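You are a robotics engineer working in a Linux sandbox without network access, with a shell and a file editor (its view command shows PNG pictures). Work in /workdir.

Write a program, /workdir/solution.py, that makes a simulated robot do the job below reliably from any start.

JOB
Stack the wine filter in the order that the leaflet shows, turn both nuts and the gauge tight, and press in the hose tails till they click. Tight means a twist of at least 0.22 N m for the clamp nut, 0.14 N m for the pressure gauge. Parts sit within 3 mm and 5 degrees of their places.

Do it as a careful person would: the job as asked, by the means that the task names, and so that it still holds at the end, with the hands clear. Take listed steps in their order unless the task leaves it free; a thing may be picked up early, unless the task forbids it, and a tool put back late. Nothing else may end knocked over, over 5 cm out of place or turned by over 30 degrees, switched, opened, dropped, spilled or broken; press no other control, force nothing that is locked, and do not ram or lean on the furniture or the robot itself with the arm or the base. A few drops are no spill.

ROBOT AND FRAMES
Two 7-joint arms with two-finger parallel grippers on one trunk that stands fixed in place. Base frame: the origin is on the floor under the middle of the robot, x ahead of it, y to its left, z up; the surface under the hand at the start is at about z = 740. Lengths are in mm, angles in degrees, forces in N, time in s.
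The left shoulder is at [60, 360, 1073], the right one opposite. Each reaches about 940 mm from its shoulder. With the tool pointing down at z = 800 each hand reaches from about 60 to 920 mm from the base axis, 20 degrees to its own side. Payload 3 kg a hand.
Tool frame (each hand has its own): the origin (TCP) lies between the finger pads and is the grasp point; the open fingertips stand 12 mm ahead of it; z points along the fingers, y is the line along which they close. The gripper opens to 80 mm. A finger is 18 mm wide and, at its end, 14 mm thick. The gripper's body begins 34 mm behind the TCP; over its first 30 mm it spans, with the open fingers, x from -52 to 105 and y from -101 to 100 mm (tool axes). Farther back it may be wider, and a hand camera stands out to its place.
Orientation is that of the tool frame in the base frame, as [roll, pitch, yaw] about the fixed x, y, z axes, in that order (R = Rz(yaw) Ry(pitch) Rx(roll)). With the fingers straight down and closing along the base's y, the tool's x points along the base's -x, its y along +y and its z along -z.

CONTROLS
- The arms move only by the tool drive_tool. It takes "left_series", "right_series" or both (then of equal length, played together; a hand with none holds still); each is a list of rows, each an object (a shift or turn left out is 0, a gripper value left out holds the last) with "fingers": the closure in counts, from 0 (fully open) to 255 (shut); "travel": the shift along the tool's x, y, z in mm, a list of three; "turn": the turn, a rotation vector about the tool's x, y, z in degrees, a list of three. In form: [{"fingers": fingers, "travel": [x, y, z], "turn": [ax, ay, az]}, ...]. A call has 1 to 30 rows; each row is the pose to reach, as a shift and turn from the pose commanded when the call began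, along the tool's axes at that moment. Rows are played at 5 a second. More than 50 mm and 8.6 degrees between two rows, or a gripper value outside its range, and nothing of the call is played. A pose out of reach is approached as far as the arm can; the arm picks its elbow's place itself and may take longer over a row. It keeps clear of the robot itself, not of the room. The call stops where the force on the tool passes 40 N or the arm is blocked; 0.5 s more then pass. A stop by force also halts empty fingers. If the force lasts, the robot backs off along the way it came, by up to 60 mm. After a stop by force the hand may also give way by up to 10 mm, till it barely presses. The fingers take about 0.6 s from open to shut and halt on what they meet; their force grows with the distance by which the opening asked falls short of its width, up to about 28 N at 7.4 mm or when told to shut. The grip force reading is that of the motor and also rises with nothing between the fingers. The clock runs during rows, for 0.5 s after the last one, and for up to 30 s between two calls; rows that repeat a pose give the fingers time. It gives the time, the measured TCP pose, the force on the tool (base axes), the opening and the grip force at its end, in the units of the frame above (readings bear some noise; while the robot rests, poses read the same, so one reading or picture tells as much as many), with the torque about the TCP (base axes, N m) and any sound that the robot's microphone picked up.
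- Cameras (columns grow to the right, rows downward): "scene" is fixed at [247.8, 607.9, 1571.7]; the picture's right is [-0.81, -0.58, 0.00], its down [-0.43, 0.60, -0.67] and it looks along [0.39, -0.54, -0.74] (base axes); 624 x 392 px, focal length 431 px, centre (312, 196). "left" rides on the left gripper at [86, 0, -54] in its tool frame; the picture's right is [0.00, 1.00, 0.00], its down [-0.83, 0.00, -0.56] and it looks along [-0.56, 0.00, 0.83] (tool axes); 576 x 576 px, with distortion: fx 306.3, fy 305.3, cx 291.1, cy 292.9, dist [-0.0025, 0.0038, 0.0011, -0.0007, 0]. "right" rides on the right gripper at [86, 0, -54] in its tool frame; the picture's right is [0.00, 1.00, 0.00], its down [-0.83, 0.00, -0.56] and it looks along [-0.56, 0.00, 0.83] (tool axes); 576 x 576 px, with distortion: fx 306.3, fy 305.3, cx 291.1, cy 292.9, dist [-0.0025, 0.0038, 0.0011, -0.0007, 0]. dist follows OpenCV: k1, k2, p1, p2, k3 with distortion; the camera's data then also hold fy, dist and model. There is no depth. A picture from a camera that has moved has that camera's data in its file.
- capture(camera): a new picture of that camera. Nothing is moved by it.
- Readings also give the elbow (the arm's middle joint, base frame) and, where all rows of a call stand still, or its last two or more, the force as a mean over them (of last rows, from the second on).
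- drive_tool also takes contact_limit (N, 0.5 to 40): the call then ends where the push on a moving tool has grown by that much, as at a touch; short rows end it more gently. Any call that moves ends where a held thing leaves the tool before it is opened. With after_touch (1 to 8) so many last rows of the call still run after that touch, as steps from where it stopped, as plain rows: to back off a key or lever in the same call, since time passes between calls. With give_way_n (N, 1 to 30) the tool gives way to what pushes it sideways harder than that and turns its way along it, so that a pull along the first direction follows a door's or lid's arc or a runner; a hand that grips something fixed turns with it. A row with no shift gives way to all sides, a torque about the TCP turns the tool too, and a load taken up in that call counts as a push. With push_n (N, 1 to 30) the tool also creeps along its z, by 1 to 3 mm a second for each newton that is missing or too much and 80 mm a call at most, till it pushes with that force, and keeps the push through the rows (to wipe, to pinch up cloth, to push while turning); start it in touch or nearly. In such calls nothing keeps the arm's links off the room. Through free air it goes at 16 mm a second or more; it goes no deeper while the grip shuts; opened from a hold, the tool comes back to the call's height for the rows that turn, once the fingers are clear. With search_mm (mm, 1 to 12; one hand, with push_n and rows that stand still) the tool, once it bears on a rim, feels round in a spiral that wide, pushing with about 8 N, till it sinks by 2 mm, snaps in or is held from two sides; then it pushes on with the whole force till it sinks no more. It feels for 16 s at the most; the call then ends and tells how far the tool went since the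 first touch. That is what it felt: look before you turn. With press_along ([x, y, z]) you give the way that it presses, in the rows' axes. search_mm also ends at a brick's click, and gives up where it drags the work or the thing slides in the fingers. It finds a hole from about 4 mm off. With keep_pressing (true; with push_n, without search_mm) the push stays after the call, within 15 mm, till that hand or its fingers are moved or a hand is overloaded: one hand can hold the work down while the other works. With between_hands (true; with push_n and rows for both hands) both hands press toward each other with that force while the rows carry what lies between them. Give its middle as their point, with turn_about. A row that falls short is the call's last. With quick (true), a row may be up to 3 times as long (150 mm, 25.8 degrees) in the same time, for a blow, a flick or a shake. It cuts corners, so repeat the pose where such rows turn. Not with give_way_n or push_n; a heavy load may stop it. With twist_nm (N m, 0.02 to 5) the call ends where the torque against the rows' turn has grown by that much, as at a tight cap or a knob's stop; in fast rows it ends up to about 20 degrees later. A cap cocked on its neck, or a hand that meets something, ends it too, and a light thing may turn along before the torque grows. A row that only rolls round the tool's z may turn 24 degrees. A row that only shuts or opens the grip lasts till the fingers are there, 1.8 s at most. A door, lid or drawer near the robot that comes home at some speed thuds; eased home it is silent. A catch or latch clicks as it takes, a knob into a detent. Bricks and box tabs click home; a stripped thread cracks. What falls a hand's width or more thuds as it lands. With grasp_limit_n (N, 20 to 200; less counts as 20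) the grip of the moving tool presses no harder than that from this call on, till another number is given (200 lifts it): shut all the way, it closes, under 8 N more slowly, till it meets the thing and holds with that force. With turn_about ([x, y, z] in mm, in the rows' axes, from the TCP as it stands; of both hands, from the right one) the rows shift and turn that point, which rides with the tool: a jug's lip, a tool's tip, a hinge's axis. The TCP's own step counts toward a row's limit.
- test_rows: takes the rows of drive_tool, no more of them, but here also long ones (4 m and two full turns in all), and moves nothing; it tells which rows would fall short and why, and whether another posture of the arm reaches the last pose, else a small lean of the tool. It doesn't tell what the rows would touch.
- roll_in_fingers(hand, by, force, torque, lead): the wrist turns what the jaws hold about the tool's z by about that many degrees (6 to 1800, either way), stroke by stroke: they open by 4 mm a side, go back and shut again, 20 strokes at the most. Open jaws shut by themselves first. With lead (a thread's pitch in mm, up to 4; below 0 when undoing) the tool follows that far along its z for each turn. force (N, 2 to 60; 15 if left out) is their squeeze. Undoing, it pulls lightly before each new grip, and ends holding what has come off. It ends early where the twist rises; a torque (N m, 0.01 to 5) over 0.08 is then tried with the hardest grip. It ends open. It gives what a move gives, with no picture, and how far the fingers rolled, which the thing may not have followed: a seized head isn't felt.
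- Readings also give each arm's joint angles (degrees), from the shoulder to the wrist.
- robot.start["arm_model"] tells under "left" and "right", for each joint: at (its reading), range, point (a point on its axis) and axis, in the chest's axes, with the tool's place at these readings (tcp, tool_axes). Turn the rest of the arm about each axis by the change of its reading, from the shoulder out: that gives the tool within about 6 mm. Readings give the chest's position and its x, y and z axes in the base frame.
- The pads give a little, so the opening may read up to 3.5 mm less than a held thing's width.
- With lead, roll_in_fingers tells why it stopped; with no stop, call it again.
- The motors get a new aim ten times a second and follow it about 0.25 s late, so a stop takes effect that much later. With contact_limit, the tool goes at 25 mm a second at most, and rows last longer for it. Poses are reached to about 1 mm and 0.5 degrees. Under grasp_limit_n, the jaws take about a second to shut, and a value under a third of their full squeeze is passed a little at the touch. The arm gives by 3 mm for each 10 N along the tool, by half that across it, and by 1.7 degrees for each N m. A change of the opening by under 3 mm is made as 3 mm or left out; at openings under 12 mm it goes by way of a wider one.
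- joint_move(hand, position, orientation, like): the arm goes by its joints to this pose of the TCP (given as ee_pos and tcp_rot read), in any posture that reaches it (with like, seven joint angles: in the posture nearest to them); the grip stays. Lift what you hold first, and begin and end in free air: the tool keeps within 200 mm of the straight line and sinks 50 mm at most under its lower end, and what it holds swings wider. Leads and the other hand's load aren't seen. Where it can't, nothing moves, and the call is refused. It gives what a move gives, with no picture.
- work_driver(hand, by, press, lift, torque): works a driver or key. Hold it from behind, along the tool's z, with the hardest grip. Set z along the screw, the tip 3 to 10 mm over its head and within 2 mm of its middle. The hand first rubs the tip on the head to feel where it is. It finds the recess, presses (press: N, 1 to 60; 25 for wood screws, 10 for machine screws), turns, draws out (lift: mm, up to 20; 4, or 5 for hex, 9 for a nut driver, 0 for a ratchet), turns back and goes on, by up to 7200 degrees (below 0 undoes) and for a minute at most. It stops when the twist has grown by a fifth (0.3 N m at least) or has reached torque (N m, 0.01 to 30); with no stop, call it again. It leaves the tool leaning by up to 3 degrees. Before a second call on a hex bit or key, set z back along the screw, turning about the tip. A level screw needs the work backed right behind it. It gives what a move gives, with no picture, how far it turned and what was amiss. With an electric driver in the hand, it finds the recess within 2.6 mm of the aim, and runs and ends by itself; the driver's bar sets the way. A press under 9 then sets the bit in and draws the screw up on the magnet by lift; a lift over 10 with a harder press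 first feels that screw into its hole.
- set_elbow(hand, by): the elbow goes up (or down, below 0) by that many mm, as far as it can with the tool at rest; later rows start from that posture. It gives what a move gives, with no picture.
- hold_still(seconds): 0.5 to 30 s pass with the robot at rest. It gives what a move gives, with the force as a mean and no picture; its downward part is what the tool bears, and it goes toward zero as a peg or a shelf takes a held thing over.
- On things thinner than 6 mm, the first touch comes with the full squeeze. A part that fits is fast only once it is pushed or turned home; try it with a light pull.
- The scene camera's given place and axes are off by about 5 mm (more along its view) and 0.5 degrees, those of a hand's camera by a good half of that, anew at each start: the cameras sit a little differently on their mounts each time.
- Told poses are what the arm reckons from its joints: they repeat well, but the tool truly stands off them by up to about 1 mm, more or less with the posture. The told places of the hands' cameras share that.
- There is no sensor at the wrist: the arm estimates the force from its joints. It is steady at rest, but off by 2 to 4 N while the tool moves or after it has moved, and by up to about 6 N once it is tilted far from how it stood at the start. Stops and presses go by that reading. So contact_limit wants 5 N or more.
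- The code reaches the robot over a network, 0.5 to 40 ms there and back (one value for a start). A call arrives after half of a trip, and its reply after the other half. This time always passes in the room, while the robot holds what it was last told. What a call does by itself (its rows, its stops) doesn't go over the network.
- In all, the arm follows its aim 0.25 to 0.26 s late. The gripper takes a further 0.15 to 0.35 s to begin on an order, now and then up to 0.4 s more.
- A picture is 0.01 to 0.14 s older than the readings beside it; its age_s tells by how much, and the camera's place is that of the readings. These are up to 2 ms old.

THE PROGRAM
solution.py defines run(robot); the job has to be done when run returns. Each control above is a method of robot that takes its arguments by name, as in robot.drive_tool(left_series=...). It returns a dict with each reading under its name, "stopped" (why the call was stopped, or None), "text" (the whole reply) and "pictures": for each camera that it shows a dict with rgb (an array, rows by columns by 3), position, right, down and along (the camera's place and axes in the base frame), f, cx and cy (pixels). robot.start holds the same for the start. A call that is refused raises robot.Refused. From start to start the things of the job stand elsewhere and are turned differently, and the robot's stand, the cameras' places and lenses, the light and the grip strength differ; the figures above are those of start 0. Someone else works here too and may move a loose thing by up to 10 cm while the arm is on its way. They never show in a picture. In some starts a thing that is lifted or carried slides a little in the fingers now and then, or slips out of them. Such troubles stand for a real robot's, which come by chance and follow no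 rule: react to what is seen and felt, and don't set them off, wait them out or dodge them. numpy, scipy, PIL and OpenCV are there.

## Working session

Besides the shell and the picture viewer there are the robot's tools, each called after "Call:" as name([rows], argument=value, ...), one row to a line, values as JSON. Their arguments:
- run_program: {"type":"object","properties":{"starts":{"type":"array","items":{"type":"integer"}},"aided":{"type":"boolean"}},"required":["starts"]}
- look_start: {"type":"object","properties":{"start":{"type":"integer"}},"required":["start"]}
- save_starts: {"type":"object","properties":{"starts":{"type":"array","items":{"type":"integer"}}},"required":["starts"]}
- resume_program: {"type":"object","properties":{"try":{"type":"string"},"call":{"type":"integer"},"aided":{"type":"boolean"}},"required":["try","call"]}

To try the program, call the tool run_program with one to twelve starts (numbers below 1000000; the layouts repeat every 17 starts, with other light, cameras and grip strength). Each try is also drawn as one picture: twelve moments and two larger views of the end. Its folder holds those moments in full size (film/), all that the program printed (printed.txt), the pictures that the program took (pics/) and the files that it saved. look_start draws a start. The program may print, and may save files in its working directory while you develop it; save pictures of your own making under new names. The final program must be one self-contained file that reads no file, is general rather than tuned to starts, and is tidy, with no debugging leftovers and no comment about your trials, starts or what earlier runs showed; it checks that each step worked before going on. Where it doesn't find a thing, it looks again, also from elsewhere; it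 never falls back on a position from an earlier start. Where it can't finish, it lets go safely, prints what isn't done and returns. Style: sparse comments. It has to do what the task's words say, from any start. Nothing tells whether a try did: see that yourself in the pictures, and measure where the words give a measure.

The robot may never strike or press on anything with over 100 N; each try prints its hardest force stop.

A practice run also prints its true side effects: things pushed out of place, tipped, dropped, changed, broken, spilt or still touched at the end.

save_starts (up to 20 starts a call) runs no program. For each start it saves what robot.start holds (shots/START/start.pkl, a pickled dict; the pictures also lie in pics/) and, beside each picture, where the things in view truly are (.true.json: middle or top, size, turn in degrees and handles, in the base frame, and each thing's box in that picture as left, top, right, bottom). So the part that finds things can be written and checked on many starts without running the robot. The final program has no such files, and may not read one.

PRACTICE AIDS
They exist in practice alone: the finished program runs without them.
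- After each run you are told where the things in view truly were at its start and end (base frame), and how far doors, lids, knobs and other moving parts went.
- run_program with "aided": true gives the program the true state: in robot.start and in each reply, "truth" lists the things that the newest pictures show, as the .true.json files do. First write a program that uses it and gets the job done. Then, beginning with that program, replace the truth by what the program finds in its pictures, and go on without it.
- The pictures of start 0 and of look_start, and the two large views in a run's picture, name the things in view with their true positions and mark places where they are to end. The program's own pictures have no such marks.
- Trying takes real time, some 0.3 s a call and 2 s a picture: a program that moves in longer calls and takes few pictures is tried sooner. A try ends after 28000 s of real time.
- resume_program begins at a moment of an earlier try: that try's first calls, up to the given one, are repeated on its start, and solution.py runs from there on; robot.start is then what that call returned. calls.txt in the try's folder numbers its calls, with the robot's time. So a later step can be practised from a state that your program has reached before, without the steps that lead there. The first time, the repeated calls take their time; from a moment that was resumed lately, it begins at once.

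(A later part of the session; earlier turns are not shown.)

View /workdir/view/a.png

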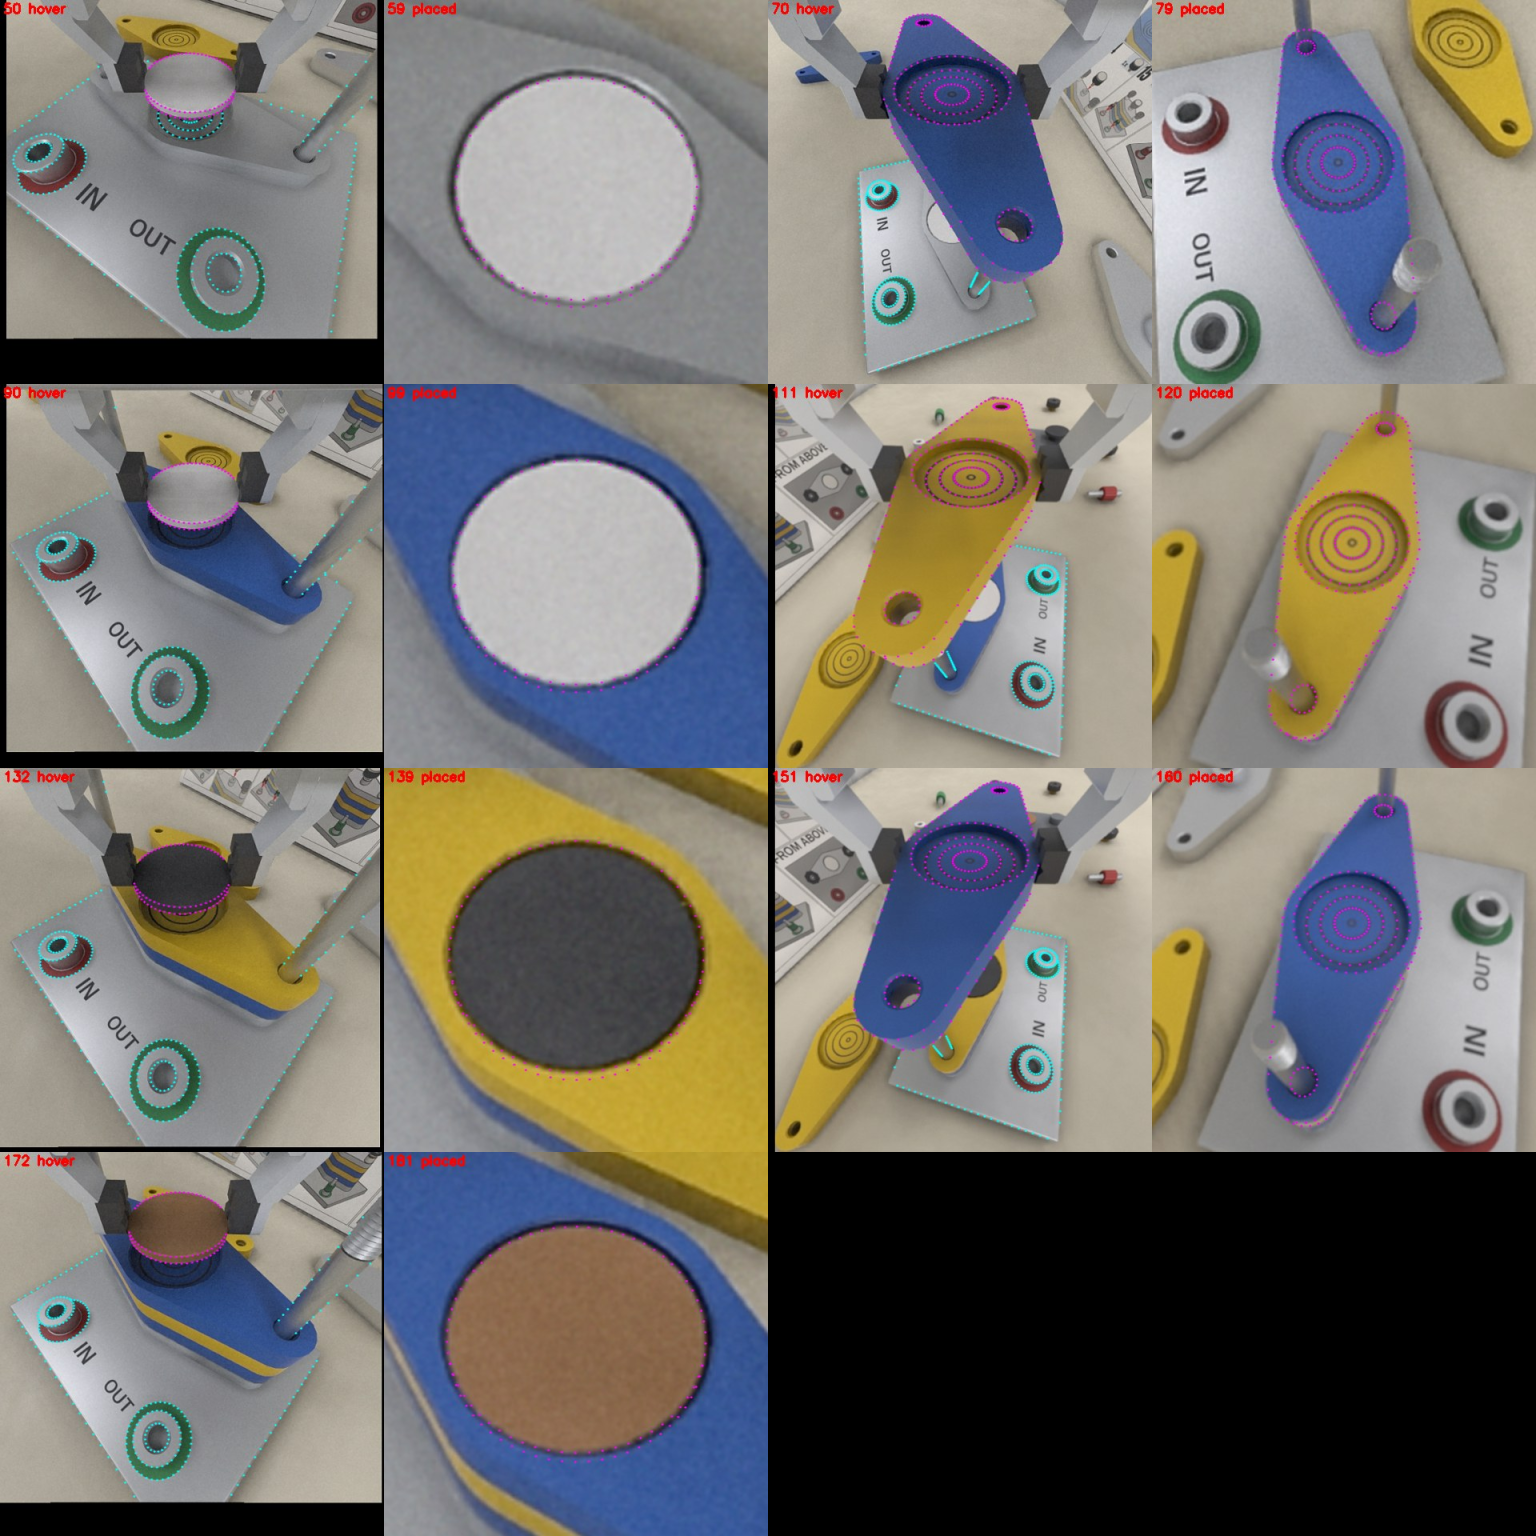

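```bash
cd /workdir && ls && wc -l src/*.py && cat build.sh && cat src/a_core.py src/b_kit.py
```

```text
__pycache__
build.sh
dev
pics
runs
shots
solution.py
src
start0
view
  224 src/a_core.py
  177 src/b_kit.py
  213 src/c_see.py
  162 src/d_world.py
  233 src/e_arm.py
  246 src/f_job.py
   72 src/z_dev.py
 1327 total
#!/bin/bash
# ./build.sh [final | extra.py]
cd /workdir
if [ "$1" = final ]; then cat src/[a-y]_*.py | grep -v '#D$' | sed 's/^\( *\)#F /\1/' > solution.py; else cat src/[a-z]_*.py $1 > solution.py; fi
python -m py_compile solution.py && wc -l solution.py
"""Assembles the wine filter.

Every thing is known by its shape and colours. It is found by its colours in the hand cameras' pictures and then
measured by laying its edges on those in the pictures. Each part is looked at before it is gripped, measured again in
the fingers, lowered till it touches, and looked at once more in its place.
"""
import cv2
import numpy as np
from scipy import ndimage
from scipy.spatial.transform import Rotation

TABLE = 740.0
UP = np.array([0.0, 0.0, 1.0])


# ---------------------------------------------------------------- geometry

def norm(v):
    return np.linalg.norm(v, axis=-1)


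def unit(v):
    return v / (norm(v)[..., None] + 1e-12)


def turn(vec):
    return cv2.Rodrigues(np.radians(np.asarray(vec, float)))[0]


def turn_of(R):
    return Rotation.from_matrix(R[:3, :3]).as_rotvec(degrees=True)


def pose(p=(0, 0, 0), R=None):
    T = np.eye(4)
    T[:3, 3] = p
    if R is not None:
        T[:3, :3] = R
    return T


def flat(p, yaw=0.0):
    return pose(p, turn([0, 0, yaw]))


def inv(T):
    return pose(-T[:3, :3].T @ T[:3, 3], T[:3, :3].T)


def carry(T, P):
    return np.asarray(P, float) @ T[:3, :3].T + T[:3, 3]


def shifted(T, d):
    return pose(T[:3, 3] + d, T[:3, :3])


def nudged(T, x, about=None):
    """T shifted by x[:3] and turned by x[3:], both along the outer frame's axes."""
    about = T[:3, 3] if about is None else about
    R = turn(x[3:6])
    return pose(about + x[:3] + R @ (T[:3, 3] - about), R @ T[:3, :3])


def heading(v):
    return np.degrees(np.arctan2(v[1], v[0]))


def way(angle):
    return np.array([np.cos(np.radians(angle)), np.sin(np.radians(angle)), 0.0])


def wrap(angle, period=360.0):
    return (angle + period / 2) % period - period / 2


def between(a, b):
    return np.degrees(np.arccos(np.clip(unit(a) @ unit(b), -1, 1)))


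def apart(a, b):
    return np.hypot(a[0] - b[0], a[1] - b[1])


def aligning(a, b):
    return turn(unit(np.cross(a, b) + [1e-9, 0, 0]) * between(a, b))


def lattice(*axes):
    return np.stack(np.meshgrid(*axes, indexing="ij"), -1).reshape(-1, len(axes))


# ---------------------------------------------------------------- shapes

# Bounds of log brightness, red over green and yellow over blue, all against the table top.
PAINTS = {
    "table": ((-0.9, 0.3), (-0.035, 0.04), (-0.055, 0.08)),
    "white": ((-0.35, 0.8), (-0.09, 0.02), (-0.22, -0.06)),
    "grey": ((-0.6, 0.7), (-0.11, 0.0), (-0.27, -0.08)),
    "steel": ((-1.3, 0.8), (-0.13, 0.03), (-0.3, -0.055)),
    "slate": ((-1.0, -0.33), (-0.14, -0.02), (-0.32, -0.11)),
    "black": ((-4.0, -0.85), (-0.25, 0.15), (-0.45, 0.12)),
    "hole": ((-4.0, -0.5), (-1.0, 1.0), (-1.5, 2.0)),
    "blue": ((-2.0, 0.1), (-0.85, -0.22), (-1.5, -0.5)),
    "yellow": ((-1.6, 0.2), (0.04, 0.33), (0.8, 2.3)),
    "brown": ((-1.4, -0.1), (0.19, 0.42), (0.26, 0.7)),
    "brass": ((-2.2, 0.3), (0.06, 0.5), (0.35, 2.3)),
    "red": ((-2.2, 0.0), (0.5, 1.8), (0.05, 1.0)),
    "green": ((-2.2, 0.0), (-1.4, -0.3), (-0.25, 0.5)),
}
PAINT_NUMBER = {name: i for i, name in enumerate(PAINTS)}


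class Prism:
    """An upright solid; side gives the distance from its outline."""

    def __init__(self, side, lo, hi, paint):
        self.side, self.lo, self.hi, self.paint = side, np.array(lo, float), np.array(hi, float), paint

    def distance(self, X):
        side = self.side(X[:, 0], X[:, 1])
        cap = np.maximum(self.lo[2] - X[:, 2], X[:, 2] - self.hi[2])
        return np.minimum(np.maximum(side, cap), 0) + np.hypot(np.maximum(side, 0), np.maximum(cap, 0))


def cylinder(r, z0, z1, paint, at=(0, 0)):
    return Prism(lambda x, y: np.hypot(x - at[0], y - at[1]) - r,
                 (at[0] - r, at[1] - r, z0), (at[0] + r, at[1] + r, z1), paint)


def block(xs, ys, zs, paint="grey"):
    def side(x, y):
        x, y = np.maximum(xs[0] - x, x - xs[1]), np.maximum(ys[0] - y, y - ys[1])
        return np.minimum(np.maximum(x, y), 0) + np.hypot(np.maximum(x, 0), np.maximum(y, 0))
    return Prism(side, *zip(xs, ys, zs), paint)


class Shape:
    """The solids, coloured spots and edges of a thing, in its own frame."""

    def __init__(self, *solids):
        self.solids, self.spots, self.curves, self.flanks = list(solids), [], [], []
        self.sides_seen = {}

    def curve(self, P, tangent, weight=1.0, dark=False):
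        self.curves.append(np.c_[P, tangent, np.full(len(P), weight), np.full(len(P), dark)])

    def ring(self, r, z, at=(0, 0), n=40, **how):
        a = np.arange(n) * 2 * np.pi / n
        self.curve(np.c_[at[0] + r * np.cos(a), at[1] + r * np.sin(a), np.full(n, z)],
                   np.c_[-np.sin(a), np.cos(a), np.zeros(n)], **how)

    def line(self, a, b, n=24, **how):
        a, b = np.array(a, float), np.array(b, float)
        self.curve(a + np.linspace(0.06, 0.94, n)[:, None] * (b - a), np.tile(unit(b - a), (n, 1)), **how)

    def rectangle(self, xs, ys, z, **how):
        for x, y in zip(xs, ys):
            self.line((x, ys[0], z), (x, ys[1], z), **how)
            self.line((xs[0], y, z), (xs[1], y, z), **how)

    def flank(self, r, z0, z1, at=(0, 0), weight=1.0):
        self.flanks.append((r, np.linspace(z0, z1, int(4 + (z1 - z0) ** 0.65))[1:-1], np.array(at, float), weight))

    def finish(self, step):
        """Spreads points over the surface, step apart."""
        self.lo = np.min([solid.lo for solid in self.solids], axis=0)
        self.hi = np.max([solid.hi for solid in self.solids], axis=0)
        self.middle = (self.lo + self.hi) / 2
        self.radius = norm(self.hi - self.lo) / 2
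        found = []
        for solid in self.solids:
            counts = np.maximum(np.round((solid.hi - solid.lo) / step), 1).astype(int)
            X = lattice(*(lo + (hi - lo) * (np.arange(n + 2) - 0.5) / n for lo, hi, n in zip(solid.lo, solid.hi, counts)))
            d = solid.distance(X)
            X, d = X[(d > 0) & (d < step)], d[(d > 0) & (d < step)]
            normal = unit(np.stack([solid.distance(X + 0.01 * e) - d for e in np.eye(3)], 1))
            X = X - d[:, None] * normal
            found.append(np.c_[X, normal, np.full(len(X), PAINT_NUMBER[solid.paint])][self.distance(X + normal) > 0.3])
        found = np.vstack(found)
        self.points, self.normals, self.paints = found[:, :3], found[:, 3:6], found[:, 6].astype(int)
        for spot in self.spots:
            self.paints[spot.distance(self.points) < 0.01] = PAINT_NUMBER[spot.paint]
        return self

    def distance(self, X):
        return np.min([solid.distance(X) for solid in self.solids], axis=0)

    def hides(self, P, eye, margin=-0.25):
        span, to = norm(eye - P), unit(eye - P)
        gone, hidden, live = np.full(len(P), 0.6), np.zeros(len(P), bool), np.arange(len(P))
        for step in range(40):
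            if not len(live):
                break
            d = self.distance(P[live] + to[live] * gone[live, None])
            hidden[live[d < margin]] = True
            gone[live] += np.maximum(d - margin, 0.6 + 0.08 * step)
            live = live[(d >= margin) & (gone[live] < span[live] - 20)]
        return hidden

    def side_seen(self, eye):
        """The surface points that an eye sees, with weights that also give the lesser colours a say."""
        key = tuple(np.round(unit(eye - self.middle) * 5))
        if key not in self.sides_seen:
            facing = (unit(eye - self.points) * self.normals).sum(1)
            seen = np.flatnonzero(facing > 0.15)
            seen = seen[~self.hides(self.points[seen], eye)]
            area = np.bincount(self.paints[seen], facing[seen])
            self.sides_seen[key] = seen, facing[seen] / np.sqrt(area[self.paints[seen]] + 3)
        return self.sides_seen[key]

    def edges(self, eye):
        rows = list(self.curves)
        for r, zs, at, weight in self.flanks:
            to = eye[:2] - at
            spread = np.arccos(min(1.0, r / (np.hypot(*to) + 1e-9)))
            for a in np.arctan2(to[1], to[0]) + np.array([-spread, spread]):
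                row = np.tile([at[0] + r * np.cos(a), at[1] + r * np.sin(a), 0, 0, 0, 1, weight * (spread > 0.3), 0],
                              (len(zs), 1))
                row[:, 2] = zs
                rows.append(row)
        return np.vstack(rows)


# ---------------------------------------------------------------- the kit

ROD_SPAN, ROD_TOP = 65.0, 139.0
DECK, FIRST_TOP, PORT_TOP = 17.3, 31.8, 30.7
DECK_X, DECK_Y = (-89.5, 44.7), (-94.0, 94.0)
PORTS = {"red tail": (-65.0, 52.0), "green tail": (-65.0, -52.0)}
WAIST, TIP = 29.0, 12.0
FACE_ANGLE = np.degrees(np.arcsin((WAIST - TIP) / ROD_SPAN))
PLATE, RECESS, RECESS_RADIUS, GROOVES = 14.8, 4.5, 24.5, (7.47, 13.5, 19.5)
HEAD, BOSS, SPACER, SPIGOT, STEM = 14.3, 25.7, 15.8, 11.3, 9.0
TRAY_X, TRAY_Y, TRAY_TOP = (-120.5, 120.5), (-105.8, 105.8), 5.0
POSTS, POST_TOP = ((-86.5, -70), (-86.5, 0), (-86.5, 70), (-23.5, -35), (-23.5, 35)), 17.0
SOCKETS, SOCKET_TOP = ((96.8, -75), (96.8, 0), (96.8, 75)), 21.3


def lozenge(z0, z1, paint, bore=0.0, across=False):
    s, c = np.sin(np.radians(FACE_ANGLE)), np.cos(np.radians(FACE_ANGLE))

    def side(x, y):
        x, y = (np.abs(y), np.abs(x)) if across else (np.abs(x), np.abs(y))
        along, rho = x * c - y * s, np.hypot(x, y)
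        d = np.where(along < 0, rho - WAIST, np.where(along > ROD_SPAN * c, np.hypot(x - ROD_SPAN, y) - TIP,
                                                      x * s + y * c - WAIST))
        return np.maximum(d, bore - rho) if bore else d
    half = (WAIST, ROD_SPAN + TIP) if across else (ROD_SPAN + TIP, WAIST)
    return Prism(side, (-half[0], -half[1], z0), (*half, z1), paint)


def turned_shape(*sections):
    shape = Shape()
    for r, z0, z1, paint, weight in sections:
        shape.solids.append(cylinder(r, z0, z1, paint))
        shape.flank(r, z0, z1, weight=weight)
    return shape


def disc_shape(paint):
    shape = Shape(cylinder(23.5, 0, 4.5, paint))
    shape.ring(23.5, 4.3, n=64)
    shape.ring(23.5, 0.2, n=64, weight=0.6)
    return shape.finish(4)


def plate_shape(paint, head=False):
    top = HEAD if head else PLATE
    if head:
        shape = Shape(lozenge(0, top, paint), cylinder(11.9, 0, BOSS, paint))
        shape.spots.append(cylinder(5.3, BOSS - 1, BOSS, "hole"))
        shape.ring(11.9, BOSS, n=30)
        shape.ring(5.3, BOSS, n=20)
        shape.flank(11.9, top, BOSS)
    else:
        shape = Shape(lozenge(0, top - RECESS, paint), lozenge(top - RECESS, top, paint, RECESS_RADIUS))
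        shape.ring(RECESS_RADIUS, top, weight=0.5)
        for r in GROOVES:
            shape.ring(r, top - RECESS + 0.3, n=30, dark=True)
    a = np.radians(np.r_[np.array([0.3, 0.9]) * FACE_ANGLE, np.full(12, FACE_ANGLE), np.linspace(26, 83, 5)])
    u = np.r_[0, 0, np.linspace(0.04, 0.96, 12), np.ones(5)]
    r = WAIST + u * (TIP - WAIST)
    for z, weight in ((top, 1.0), (0.2, 0.6)):
        for mirror in lattice((1, -1), (1, -1), (1,)):
            shape.curve(np.c_[u * ROD_SPAN + r * np.sin(a), r * np.cos(a), np.full(len(a), z)] * mirror,
                        np.c_[np.cos(a), -np.sin(a), np.zeros(len(a))] * mirror, weight)
        for x in (-ROD_SPAN, ROD_SPAN):
            shape.ring(4.45, z, (x, 0), 16)
    return shape.finish(5)


def spacer_shape():
    shape = turned_shape((11, 0, SPACER, "white", 1))
    shape.spots.append(cylinder(4.3, 0, SPACER, "hole"))
    for z in (0.3, SPACER - 0.2):
        shape.ring(11, z)
        shape.ring(4.55, z, n=24)
    return shape.finish(2.2)


def nut_shape():
    shape = turned_shape((8.4, 0, 8.5, "brass", 1), (16, 8.5, 20, "black", 0.5))
    shape.spots.append(cylinder(4.5, 0, 20, "hole"))
    shape.ring(16, 19.8, weight=0.6)
    shape.ring(16, 8.8, weight=0.6)
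    shape.ring(4.8, 20, n=24)
    shape.ring(8.4, 0, n=24)
    shape.ring(4.3, 0, n=16)
    return shape.finish(3)


def gauge_shape():
    shape = turned_shape((4.65, 0, STEM, "brass", 1), (8, STEM, 19, "brass", 0.4), (20, 19, 39, "black", 1))
    shape.spots.append(cylinder(18, 38, 39, "white"))
    shape.ring(20, 19.2, n=48)
    shape.ring(20, 38.4, n=48, weight=0.6)
    shape.ring(18.3, 39, n=48)
    shape.ring(3.7, 0, n=12)
    return shape.finish(3.5)


def tail_shape(paint):
    shape = turned_shape((5.6, 0, SPIGOT, "steel", 1), (10.8, SPIGOT, 29, paint, 1), (4.8, 29, 50, "steel", 0.7))
    shape.ring(10.8, SPIGOT)
    shape.ring(10.8, 29)
    shape.ring(4.9, 0, n=14)
    shape.ring(4.1, 50, n=14)
    return shape.finish(2.5)


def base_shape():
    shape = Shape(block(DECK_X, DECK_Y, (0, DECK)), lozenge(DECK, FIRST_TOP - RECESS, "grey", across=True),
                  lozenge(DECK, FIRST_TOP, "grey", RECESS_RADIUS, across=True))
    shape.rectangle(DECK_X, DECK_Y, DECK + 0.3, weight=0.5)
    for r in GROOVES:
        shape.ring(r, FIRST_TOP - RECESS + 0.3, n=30, dark=True)
    for paint, port, y in zip(("red", "green"), PORTS.values(), (ROD_SPAN, -ROD_SPAN)):
        shape.solids += [cylinder(11.85, DECK, PORT_TOP, "steel", port), cylinder(4, DECK, ROD_TOP, "steel", (0, y))]
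        shape.spots.append(cylinder(17.5, DECK - 1, DECK + 0.3, paint, port))
        shape.ring(17.75, DECK + 0.3, port)
        shape.ring(11.85, PORT_TOP - 0.4, port, 30, weight=0.5)
        shape.ring(5.9, PORT_TOP - 0.4, port, 20, weight=0.5)
        shape.flank(3.95, FIRST_TOP + 3, ROD_TOP - 2, (0, y), 0.6)
    return shape.finish(6)


def tray_shape():
    shape = Shape(block(TRAY_X, TRAY_Y, (0, TRAY_TOP), "slate"), *(cylinder(15, 0, POST_TOP, "slate", p) for p in POSTS))
    shape.rectangle(TRAY_X, TRAY_Y, TRAY_TOP, n=40)
    for p in SOCKETS:
        shape.solids.append(cylinder(11.75, 0, SOCKET_TOP, "slate", p))
        shape.ring(11.75, SOCKET_TOP, p, 20, weight=0.5)
        shape.ring(5.7, SOCKET_TOP, p, 20)
    return shape.finish(10)


class Kind:
    """A sort of part: its shape, its main colour and that patch's radius, the ways in which it can rest (tilt of
    its axis, height of its middle), and the width and height at which it is gripped."""

    def __init__(self, name, count, shape, paints, patch, rests, width=0, grip=0):
        self.name, self.count, self.shape, self.paints, self.patch = name, count, shape, paints.split(), patch
        self.rests, self.width, self.grip = rests, width, grip
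        self.family = name.split()[-1]

    def resting(self, spot, rest, yaw):
        R = turn([0, 0, yaw]) @ turn([0, rest[0], 0])
        return pose(spot + rest[1] * UP - R @ self.shape.middle, R)


KINDS = {kind.name: kind for kind in (
    *(Kind(f"{c} disc", n, disc_shape(c), c, 23, [(0, 2.25)], 47, 13.7) for c, n in (("white", 2), ("black", 1), ("brown", 2))),
    *(Kind(f"{c} plate", 2, plate_shape(c), c, 29, [(0, PLATE / 2)], 58, 14.5) for c in ("blue", "yellow")),
    Kind("head plate", 1, plate_shape("grey", head=True), "grey", 29, [(0, BOSS / 2)], 58, 14.5),
    Kind("spacer", 2, spacer_shape(), "white", 11, [(0, SPACER / 2), (90, 11)], 22, 15),
    Kind("nut", 2, nut_shape(), "black", 16, [(0, 10), (180, 10), (90, 16)], 33, 17),
    Kind("gauge", 1, gauge_shape(), "black white", 20, [(0, 19.5), (180, 19.5), (90, 20)], 40, 32),
    *(Kind(f"{c} tail", 1, tail_shape(c), c, 10, [(90, 10.8), (0, 25)], 21.6, 26) for c in ("red", "green")))}
BASE, TRAY = base_shape(), tray_shape()
TRAY_KIND = Kind("tray", 1, TRAY, "slate", 100, [(0, SOCKET_TOP / 2)])

# The leaflet's x runs up the page and its y to the page's left, from the middle of its lower edge.
LEAFLET = Shape(block((0, 297), (-210, 210), (-4, 0), "steel"))
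LEAFLET.rectangle((0, 297), (-210, 210), 0, n=40)
LEAFLET.finish(15)
LEAFLET_STANCE = pose((0, 0, 4), turn([0, -60, 0]))

FINGER = Shape(block((-9, 9), (0, 14), (-8, 12)), block((-10, 10), (5, 19), (-18, -8)),
               block((-11, 11), (10, 26), (-34, -18))).finish(4)
PALM = Shape(block((-20, 20), (-101, 101), (-112, -34)), block((-52, -32), (-16, 16), (-83, -46)),
             block((75, 104), (-12, 12), (-76, -48)), block((100, 112), (-12, 12), (-85, -60)),
             block((20, 55), (-6, 6), (-102, -80)), block((55, 85), (-6, 6), (-90, -68)),
             block((-32, 32), (-95, 105), (-150, -112)), cylinder(46, -260, -112, "grey")).finish(7)
MOUNT = pose((86, 0, -54), turn([0, -34.15, 0]) @ turn([0, 0, 90]))


def hand_parts(tool, opening):
    return [(FINGER, tool @ flat((0, s * opening / 2, 0), 90 - 90 * s)) for s in (1, -1)] + [(PALM, tool)]
```

```bash
cd /workdir && cat src/c_see.py src/d_world.py
```

```text
# ---------------------------------------------------------------- pictures

class View:
    """A hand camera's picture, with the tool's pose and the camera's pose on the tool."""

    def __init__(self, picture, tool, opening, camera):
        self.rgb = np.ascontiguousarray(picture["rgb"])
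        self.soft = cv2.GaussianBlur(self.rgb.astype(np.float32), (0, 0), 0.7)
        self.focal = np.array([picture["f"], picture.get("fy", picture["f"])])
        self.centre = np.array([picture["cx"], picture["cy"]])
        self.dist = np.array(picture.get("dist", np.zeros(5)), float)
        self.size = np.array(self.rgb.shape[1::-1])
        self.tool, self.opening, self.camera = tool, opening, camera
        self.colours = self.open = None

    @property
    def T(self):
        return self.tool @ self.camera.mount

    def pixels(self, Q):
        depth = np.maximum(Q[..., 2], 1e-3)
        x, y = np.clip(Q[..., 0] / depth, -3, 3), np.clip(Q[..., 1] / depth, -3, 3)
        k1, k2, p1, p2, k3 = self.dist
        r = x * x + y * y
        s = 1 + r * (k1 + r * (k2 + r * k3))
        return np.stack([x * s + 2 * p1 * x * y + p2 * (r + 2 * x * x),
                         y * s + 2 * p2 * x * y + p1 * (r + 2 * y * y)], -1) * self.focal + self.centre

    def project(self, P):
        return self.pixels(carry(inv(self.T), P))

    def meet(self, uv, z):
        """Where the ray through a pixel comes down to the height z."""
        T = self.T
        ray = T[:3, :3] @ np.r_[(uv - self.centre) / self.focal, 1]
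        return T[:3, 3] + ray * (z - T[2, 3]) / min(ray[2], -0.05)

    def scale(self, P):
        return self.focal[0] / max(carry(inv(self.T), P)[2], 20)

    def inside(self, uv, border):
        return ((uv > border) & (uv < self.size - border)).all(-1)

    def at(self, uv):
        uv = np.clip(np.rint(uv).astype(int), 0, self.size - 1)
        return uv[..., 1], uv[..., 0]

    def blank(self, shape, T, margin=3):
        """Takes the pixels that a shape covers out of the open ones."""
        for solid in shape.solids:
            Q = carry(inv(self.T) @ T, lattice(*np.linspace(solid.lo, solid.hi, 7).T))
            if (Q[:, 2] > 15).any():
                hull = cv2.convexHull(np.rint(self.pixels(Q[Q[:, 2] > 15])).astype(np.int32))
                cv2.fillConvexPoly(self.open, hull, 0)
                cv2.polylines(self.open, [hull], True, 0, 2 * margin + 1)

    def classify(self):
        """Works out how well each pixel agrees with each of the paints."""
        if self.colours is not None:
            return
        self.open = np.pad(np.ones(self.size[::-1] - 6, np.uint8), 3)
        for shape, T in hand_parts(self.tool, self.opening)[:2] + [(Shape(PALM.solids[0]), self.tool)]:
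            self.blank(shape, T)
        r, g, b = cv2.split(np.log(cv2.GaussianBlur(self.soft, (0, 0), 0.6) + 4) - self.camera.table)
        light, ruddy, warm = (r + g + b) / 3, r - g, (r + g) / 2 - b
        bare = ((np.abs(ruddy) < 0.03) & (np.abs(warm) < 0.04) & (light > -0.6) & (self.open > 0)).astype(np.float32)
        around = [cv2.blur(cv2.blur(image, (91, 91)), (91, 91)) for image in (bare * light, bare)]
        light -= np.maximum((around[0] - 0.005) / (around[1] + 0.05), -0.3)
        self.colours = np.ones((len(PAINTS), *light.shape), np.float32)
        for agreement, bounds in zip(self.colours, PAINTS.values()):
            for value, (lo, hi), blur in zip((light, ruddy, warm), bounds, (0.2, 0.04, 0.04)):
                np.minimum(agreement, 0.5 + np.minimum(value - lo, hi - value) / blur, out=agreement)
        np.maximum(self.colours, 0, out=self.colours)

    def patches(self, paint, least):
        """The middles and radii, in pixels, of the patches of a paint."""
        mask = ndimage.binary_fill_holes((self.colours[PAINT_NUMBER[paint]] > 0.5) & (self.open > 0))
        depth = cv2.GaussianBlur(cv2.distanceTransform(mask.astype(np.uint8), cv2.DIST_L2, 5), (0, 0), 1)
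        rows, columns = np.nonzero((depth == cv2.dilate(depth, np.ones((9, 9)))) & (depth > least))
        found = []
        for i in np.argsort(-depth[rows, columns]):
            uv = np.array([columns[i], rows[i]], float)
            if all(apart(uv, other) > radius for other, radius in found):
                found.append((uv, depth[rows[i], columns[i]]))
        return found

    def likeness(self, kind, T, shifts=np.zeros((1, 3))):
        """For each shift of a part: how well the colours agree with it, less the share of the pixels just round
        it that have its main colour too; and how much of it is in the open."""
        shape, paint = kind.shape, kind.paints[0]
        seen, weight = shape.side_seen(carry(inv(T), self.T[:3, 3]))
        weight = weight * (0.25 + np.maximum(shape.normals[seen] @ T[2, :3], 0))
        uv, middle = self.project(carry(T, shape.points[seen])), carry(T, shape.middle)
        hull = cv2.convexHull(uv.astype(np.float32))[:, 0]
        hull = np.vstack([hull, hull[:1]])
        run = np.r_[0, np.cumsum(norm(np.diff(hull, axis=0)))]
        halo = np.stack([np.interp(np.linspace(0, run[-1], 40, endpoint=False), run, c) for c in hull.T], 1)
        out = unit(np.roll(halo, -1, 0) - np.roll(halo, 1, 0))[:, ::-1] * [1, -1]
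        halo = halo + out * np.sign(((halo - uv.mean(0)) * out).sum()) * (2 + 3 * self.scale(middle))
        slide = (self.project(middle + shifts) - self.project(middle))[:, None]
        within, round_it = self.at(uv + slide), self.at(halo + slide)
        known = self.open[within] * weight
        agreement = (self.colours[(shape.paints[seen], *within)] * known).sum(1) / (known.sum(1) + 1e-6)
        spill = (self.colours[PAINT_NUMBER[paint]][round_it] * self.open[round_it]).sum(1)
        return agreement - 0.8 * spill / (self.open[round_it].sum(1) + 1.0), known.sum(1) / weight.sum()

    def scan(self, kind, rest, spot, yaws, span):
        """The resting pose, within span of a spot, in which a part agrees best with the colours."""
        for _ in range(2):
            shifts = lattice(*[np.linspace(-span, span, 11)] * 2, [0])
            agreement, share = np.stack([self.likeness(kind, kind.resting(spot, rest, yaw), shifts) for yaw in yaws], 1)
            merit = agreement * np.minimum(share / 0.85, 1)
            i, k = np.unravel_index(merit.argmax(), merit.shape)
            if merit[i, k] < 0.33:
                return None
            spot, yaw, span = spot + shifts[k], yaws[i], span / 4
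            yaws = yaws[i] + (yaws[1] - yaws[0]) * np.linspace(-0.6, 0.6, 5) if len(yaws) > 1 else yaws
        return kind.resting(spot, rest, yaw)

    def edge_offsets(self, uv, normal, dark, reach):
        """How far along each normal the nearest edge (or dark line) lies, and its strength."""
        s = np.arange(-reach - 2.0, reach + 2.1, 0.5)
        line = uv[:, None] + s[:, None] * normal[:, None]
        aside = (normal[:, ::-1] * [-1.1, 1.1])[:, None]
        c = sum(cv2.remap(self.soft, (line + k * aside).astype(np.float32), None, cv2.INTER_CUBIC,
                          borderMode=cv2.BORDER_REPLICATE) for k in (-1, 0, 1)) / 3
        grey = c.mean(2)
        step = np.sqrt(((c[:, 5:-3] - c[:, 3:-5]) ** 2).mean(2))
        valley = np.maximum(grey[:, 1:-7] + grey[:, 7:-1] - 2 * grey[:, 4:-4], 0) / 2
        strength = np.where(dark[:, None], valley, step) * 10 / np.sqrt(np.abs(grey).mean(1, keepdims=True) + 10)
        offsets, before, mid, after = s[5:-5], strength[:, :-2], strength[:, 1:-1], strength[:, 2:]
        merit = np.where((mid >= before) & (mid > after), np.sqrt(mid) * np.exp(-(offsets / reach) ** 2), 0)
        i, k = np.arange(len(mid)), merit.argmax(1)
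        a, b, c = before[i, k], mid[i, k], after[i, k]
        fine = np.clip(0.25 * (a - c) / np.minimum(a - 2 * b + c, -1e-6), -0.25, 0.25)
        return offsets[k] + fine, np.where(merit[i, k] > 0, b, 0)

    def visible_edges(self, shape, T, blockers):
        """T and the blockers' poses are in the base frame."""
        eye = self.T[:3, 3]
        E = shape.edges(carry(inv(T), eye))
        E = E[self.inside(self.project(carry(T, E[:, :3])), 8) & (E[:, 6] > 0)]
        E = E[~shape.hides(E[:, :3], carry(inv(T), eye))]
        for other, at in [*hand_parts(self.tool, self.opening)[:2], (Shape(PALM.solids[0]), self.tool), *blockers]:
            E = E[~other.hides(carry(inv(at) @ T, E[:, :3]), carry(inv(at), eye), 0.9)]
        return E


def fit_edges(sights, place, spread, reaches):
    """Finds the numbers x, of prior spread as given, that lay the shapes' edges on those in the pictures.

    sights holds (view, shape, blockers); place(x) gives each shape's pose in its camera's frame.
    Returns x and, for each sight, the share of its edges that were met.
    """
    spread = np.asarray(spread, float)
    x = np.zeros(len(spread))

    def misses(x):
        return np.concatenate([((sight[0].pixels(carry(T, P)) - goal) * normal).sum(1)
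                               for sight, T, (P, goal, normal, _) in zip(sights, place(x), marks)])

    for number, reach in enumerate(reaches):
        if number % 2 == 0:
            edges = [view.visible_edges(shape, view.T @ T, blockers) for (view, shape, blockers), T in zip(sights, place(x))]
        marks = []
        for (view, _, _), T, E in zip(sights, place(x), edges):
            uv = view.pixels(carry(T, E[:, :3]))
            normal = unit(view.pixels(carry(T, E[:, :3] + 0.1 * E[:, 3:6])) - uv)[:, ::-1] * [-1, 1]
            offset, strength = view.edge_offsets(uv, normal, E[:, 7] > 0, reach) if len(E) else np.zeros((2, 0))
            trust = E[:, 6] * np.clip((strength - 1.5) / 6, 0, 1) * ((E[:, 7] == 0) | (reach < 3))
            marks.append((E[:, :3], uv + offset[:, None] * normal, normal, trust))
        trust = np.concatenate([mark[3] for mark in marks])
        miss = misses(x)
        J = np.stack([(misses(x + 0.01 * e) - miss) / 0.01 for e in np.eye(len(x))], 1)
        step = np.zeros(len(x))
        for scale in np.geomspace(0.6 * reach, max(0.45, 0.2 * reach), 6):
            w = trust / (1 + ((miss + J @ step) / scale) ** 2) ** 2
            step = -np.linalg.solve(J.T @ (w[:, None] * J) + np.diag(spread ** -2), J.T @ (w * miss) + x / spread ** 2)
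        x = x + step
    met = np.split(trust * np.exp(-misses(x) ** 2), np.cumsum([len(E) for E in edges])[:-1])
    return x, [m.sum() / max(E[:, 6].sum(), 20) for m, E in zip(met, edges)]


def measure(views, shape, T, spread, blockers=(), reaches=(5, 3, 2, 1.5), axes=np.eye(4)):
    """The shape's pose near T, and the share of its edges met in each view; spread is along the given axes."""
    start, middle = inv(axes) @ T, carry(inv(axes) @ T, shape.middle)
    cameras = [inv(view.T) @ axes for view in views]
    x, met = fit_edges([(view, shape, blockers) for view in views],
                       lambda x: [camera @ nudged(start, x, middle) for camera in cameras], spread, reaches)
    return axes @ nudged(start, x, middle), met


class Camera:
    """What is learnt about a hand's camera: its pose on the tool and the log colour that the table has for it."""

    def __init__(self):
        self.mount, self.table = MOUNT, None

    def balance(self, views):
        spots = lattice(np.arange(350, 800, 10), np.arange(-550, 550, 10), [TABLE])
        seen = []
        for view in views:
            uv = view.project(spots)
            seen.append(np.log(view.soft[view.at(uv[view.inside(uv, 10) & (uv[:, 1] < 0.64 * view.size[1])])] + 4))
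        seen = np.vstack(seen)
        tint = seen - seen.mean(1, keepdims=True)
        usual = np.median(tint, axis=0)
        for limit in (0.08, 0.04, 0.03):
            bare = norm(tint - usual) < limit
            usual = np.median(tint[bare], axis=0)
        self.table = (usual + np.median(seen[bare].mean(1))).astype(np.float32)


# ---------------------------------------------------------------- the table top

ON_A_SURFACE = (6, 6, 0.7, 0.4, 0.4, 6)
ROUGHLY_LEVEL = (6, 6, 2.5, 3, 3, 8)


class Thing:
    def __init__(self, kind, T, merit=0.0, eye=None):
        self.kind, self.T, self.merit, self.eye = kind, T, merit, eye

    @property
    def middle(self):
        return carry(self.T, self.kind.shape.middle)


def within(p, xs, ys):
    return xs[0] < p[0] < xs[1] and ys[0] < p[1] < ys[1]


class World:
    """Where things are. The built parts' poses are in the frame of the filter's base."""

    def __init__(self):
        self.base = self.tray = self.leaflet = None
        self.loose, self.built = [], []

    def filter_parts(self):
        return [(BASE, self.base)] + [(thing.kind.shape, self.base @ thing.T) for thing in self.built]

    def obstacles(self, without=None):
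        found = [(shape, T) for shape, T in ((TRAY, self.tray), (LEAFLET, self.leaflet)) if T is not None]
        found += [] if self.base is None else self.filter_parts()
        return found + [(thing.kind.shape, thing.T) for thing in self.loose if thing is not without]

    def floor(self, p, kind):
        """The height of what a part at p would be resting on."""
        if self.base is not None and within(carry(inv(self.base), p), DECK_X, DECK_Y):
            return TABLE + DECK
        q = np.full(3, np.inf) if self.tray is None else carry(inv(self.tray), p)
        if kind.family == "disc" and min(apart(q, post) for post in POSTS) < 18:
            return TABLE + POST_TOP
        return TABLE + TRAY_TOP * within(q, TRAY_X, TRAY_Y)

    def settled(self, kind, T, tolerance):
        """The resting pose that T is nearly in, or else T itself."""
        middle, slope = carry(T, kind.shape.middle), between(T[:3, 2], UP)
        rest, floor = min(kind.rests, key=lambda rest: abs(rest[0] - slope)), self.floor(middle, kind)
        if abs(rest[0] - slope) > tolerance or abs(middle[2] - rest[1] - floor) > tolerance / 2:
            return T
        return kind.resting(np.r_[middle[:2], floor], rest, heading(T[:3, 2] if rest[0] % 180 else T[:3, 0] * T[2, 2]))

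    def prepare(self, view):
        view.classify()
        if self.leaflet is not None:
            view.blank(LEAFLET, self.leaflet, 4)

    def find_leaflet(self, views):
        on_page = carry(LEAFLET_STANCE, lattice((8, 30, 70, 110), np.linspace(-200, 200, 11), [0]))
        beside = np.vstack([lattice((-8, -20), np.linspace(-200, 200, 11), [0]),
                            carry(LEAFLET_STANCE, lattice((0, 25, 50, 75), (-240, -220, 220, 240), [0]))])

        def merit(options):
            a, table = np.radians(options[:, 2:]), []
            for P in (on_page, beside):
                X = np.stack([options[:, :1] + P[:, 0] * np.cos(a) - P[:, 1] * np.sin(a),
                              options[:, 1:2] + P[:, 0] * np.sin(a) + P[:, 1] * np.cos(a), TABLE + P[:, 2] + 0 * a], -1)
                pixels = [view.at(view.project(X)) for view in views]
                known = sum(view.open[at].sum(1) for view, at in zip(views, pixels))
                bare = sum((view.colours[0][at] * view.open[at]).sum(1) for view, at in zip(views, pixels))
                table.append((bare + 15) / (known + 30))
            return table[1] - table[0]

        options = lattice(np.arange(660, 1000, 15.0), np.arange(-300, 420, 30.0), np.arange(-24, 25, 4.0))
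        for step in (6.0, 2.0):
            best = options[merit(options).argmax()]
            options = best + step * lattice(*[np.arange(-3, 4)] * 3) * [1, 2, 0.25]
        if merit(best[None])[0] > 0.45:
            self.leaflet = flat((*best[:2], TABLE), best[2]) @ LEAFLET_STANCE

    def find_tray(self, views):
        found = []
        for view in views:
            for uv, radius in view.patches("slate", 15)[:2]:
                T = view.scan(TRAY_KIND, TRAY_KIND.rests[0], view.meet(uv, TABLE), np.arange(-30, 31, 10), 100)
                if T is not None:
                    T, met = measure(views, TRAY, T, (10, 10, 0.3, 0.05, 0.05, 4), reaches=(12, 8, 5, 3))
                    found.append((np.sort(met)[-2:].mean(), len(found), T))
        if found and max(found)[0] > 0.2:
            self.tray = max(found)[2]

    def find_base(self, views):
        """Goes by the two coloured rings round the ports."""
        found = []
        for view in views:
            rings = []
            for paint in ("red", "green"):
                mask = ((view.colours[PAINT_NUMBER[paint]] > 0.5) & (view.open > 0)).astype(np.uint8)
                outlines = cv2.findContours(cv2.dilate(mask, np.ones((3, 3))), cv2.RETR_EXTERNAL, cv2.CHAIN_APPROX_NONE)[0]
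                rings.append([view.meet(np.array(cv2.minEnclosingCircle(o)[0]), TABLE + DECK) for o in outlines if len(o) > 25])
            for red, green in ((r, g) for r in rings[0] for g in rings[1] if 85 < apart(r, g) < 125):
                yaw = heading(red - green) - 90
                T = flat((red + green) / 2 - DECK * UP - way(yaw) * PORTS["red tail"][0], yaw)
                T, met = measure([view], BASE, T, ON_A_SURFACE, [(t.kind.shape, T @ t.T) for t in self.built], (7, 5, 3, 2, 1.5))
                found.append((met[0], len(found), T))
        if found and max(found)[0] > 0.3:
            self.base = max(found)[2]
            return True
        return False

    def sight(self, view, kind, rest, uv):
        """The part of this kind that rests in this way round a pixel, if there is one."""
        floor = TABLE + POST_TOP * (kind.family == "disc")
        for _ in range(2):
            floor = self.floor(view.meet(uv, floor + rest[1]), kind)
        yaws = np.arange(0, 180, 10) if kind.family == "plate" else np.arange(0, 360, 20) if rest[0] % 180 else [0]
        T = view.scan(kind, rest, view.meet(uv, floor + rest[1]) - rest[1] * UP, yaws, 0.9 * kind.patch)
        if T is None:
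            return None
        T, met = measure([view], kind.shape, T, ROUGHLY_LEVEL)
        agreement, share = view.likeness(kind, T)
        if share[0] > 0.6 and agreement[0] > 0.4 and met[0] > 0.35:
            merit = (agreement[0] + 2 * met[0]) / 3 * min(1, 0.5 + 0.55 * share[0])
            return Thing(kind, self.settled(kind, T, 8), merit - 0.08 * (rest is not kind.rests[0]), view.T[:3, 3])

    def sightings(self, view, kinds):
        self.prepare(view)
        found = []
        for kind in kinds:
            for uv, radius in (patch for paint in kind.paints for patch in view.patches(paint, 2.5)):
                p = view.meet(uv, TABLE + 10)
                if 0.35 < radius / view.scale(p) / kind.patch < 1.7 and within(p, (150, 1000), (-800, 900)):
                    found += [self.sight(view, kind, rest, uv) for rest in kind.rests]
        return [thing for thing in found if thing]

    def hidden(self, thing, eye):
        return any(shape.hides(carry(inv(T), thing.middle[None]), carry(inv(T), eye), 0.3)[0]
                   for shape, T in self.obstacles(thing) if shape is not TRAY)

    def observe(self, views):
        """Takes in what the views show, and forgets the things that they show to be gone."""
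        kinds = [kind for kind in KINDS.values() if sum(thing.kind is kind for thing in self.built) < kind.count]
        seen = [thing for view in views for thing in self.sightings(view, kinds)]
        for thing in self.loose:
            checks = [view.likeness(thing.kind, thing.T) for view in views if not self.hidden(thing, view.T[:3, 3])]
            gone = any(share[0] > 0.85 and agreement[0] < 0.25 for agreement, share in checks)
            renewed = any(other.kind is thing.kind and other.merit > min(thing.merit - 0.1, 0.65)
                          and apart(other.middle, thing.middle) < thing.kind.patch for other in seen)
            if not gone and not renewed:
                seen.append(thing)
        self.loose = []
        for thing in sorted(seen, key=lambda t: -t.merit):
            middle, kind = thing.middle, thing.kind
            if thing.merit < 0.48 or sum(other.kind is kind for other in self.loose + self.built) >= kind.count:
                continue
            if any(apart(middle, other.middle) < 0.6 * (min(kind.patch, 20) + min(other.kind.patch, 20)) for other in self.loose):
                continue
            if thing.eye is None or not self.hidden(thing, thing.eye):
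                self.loose.append(thing)
        for thing in self.loose:
            thing.eye = None
```

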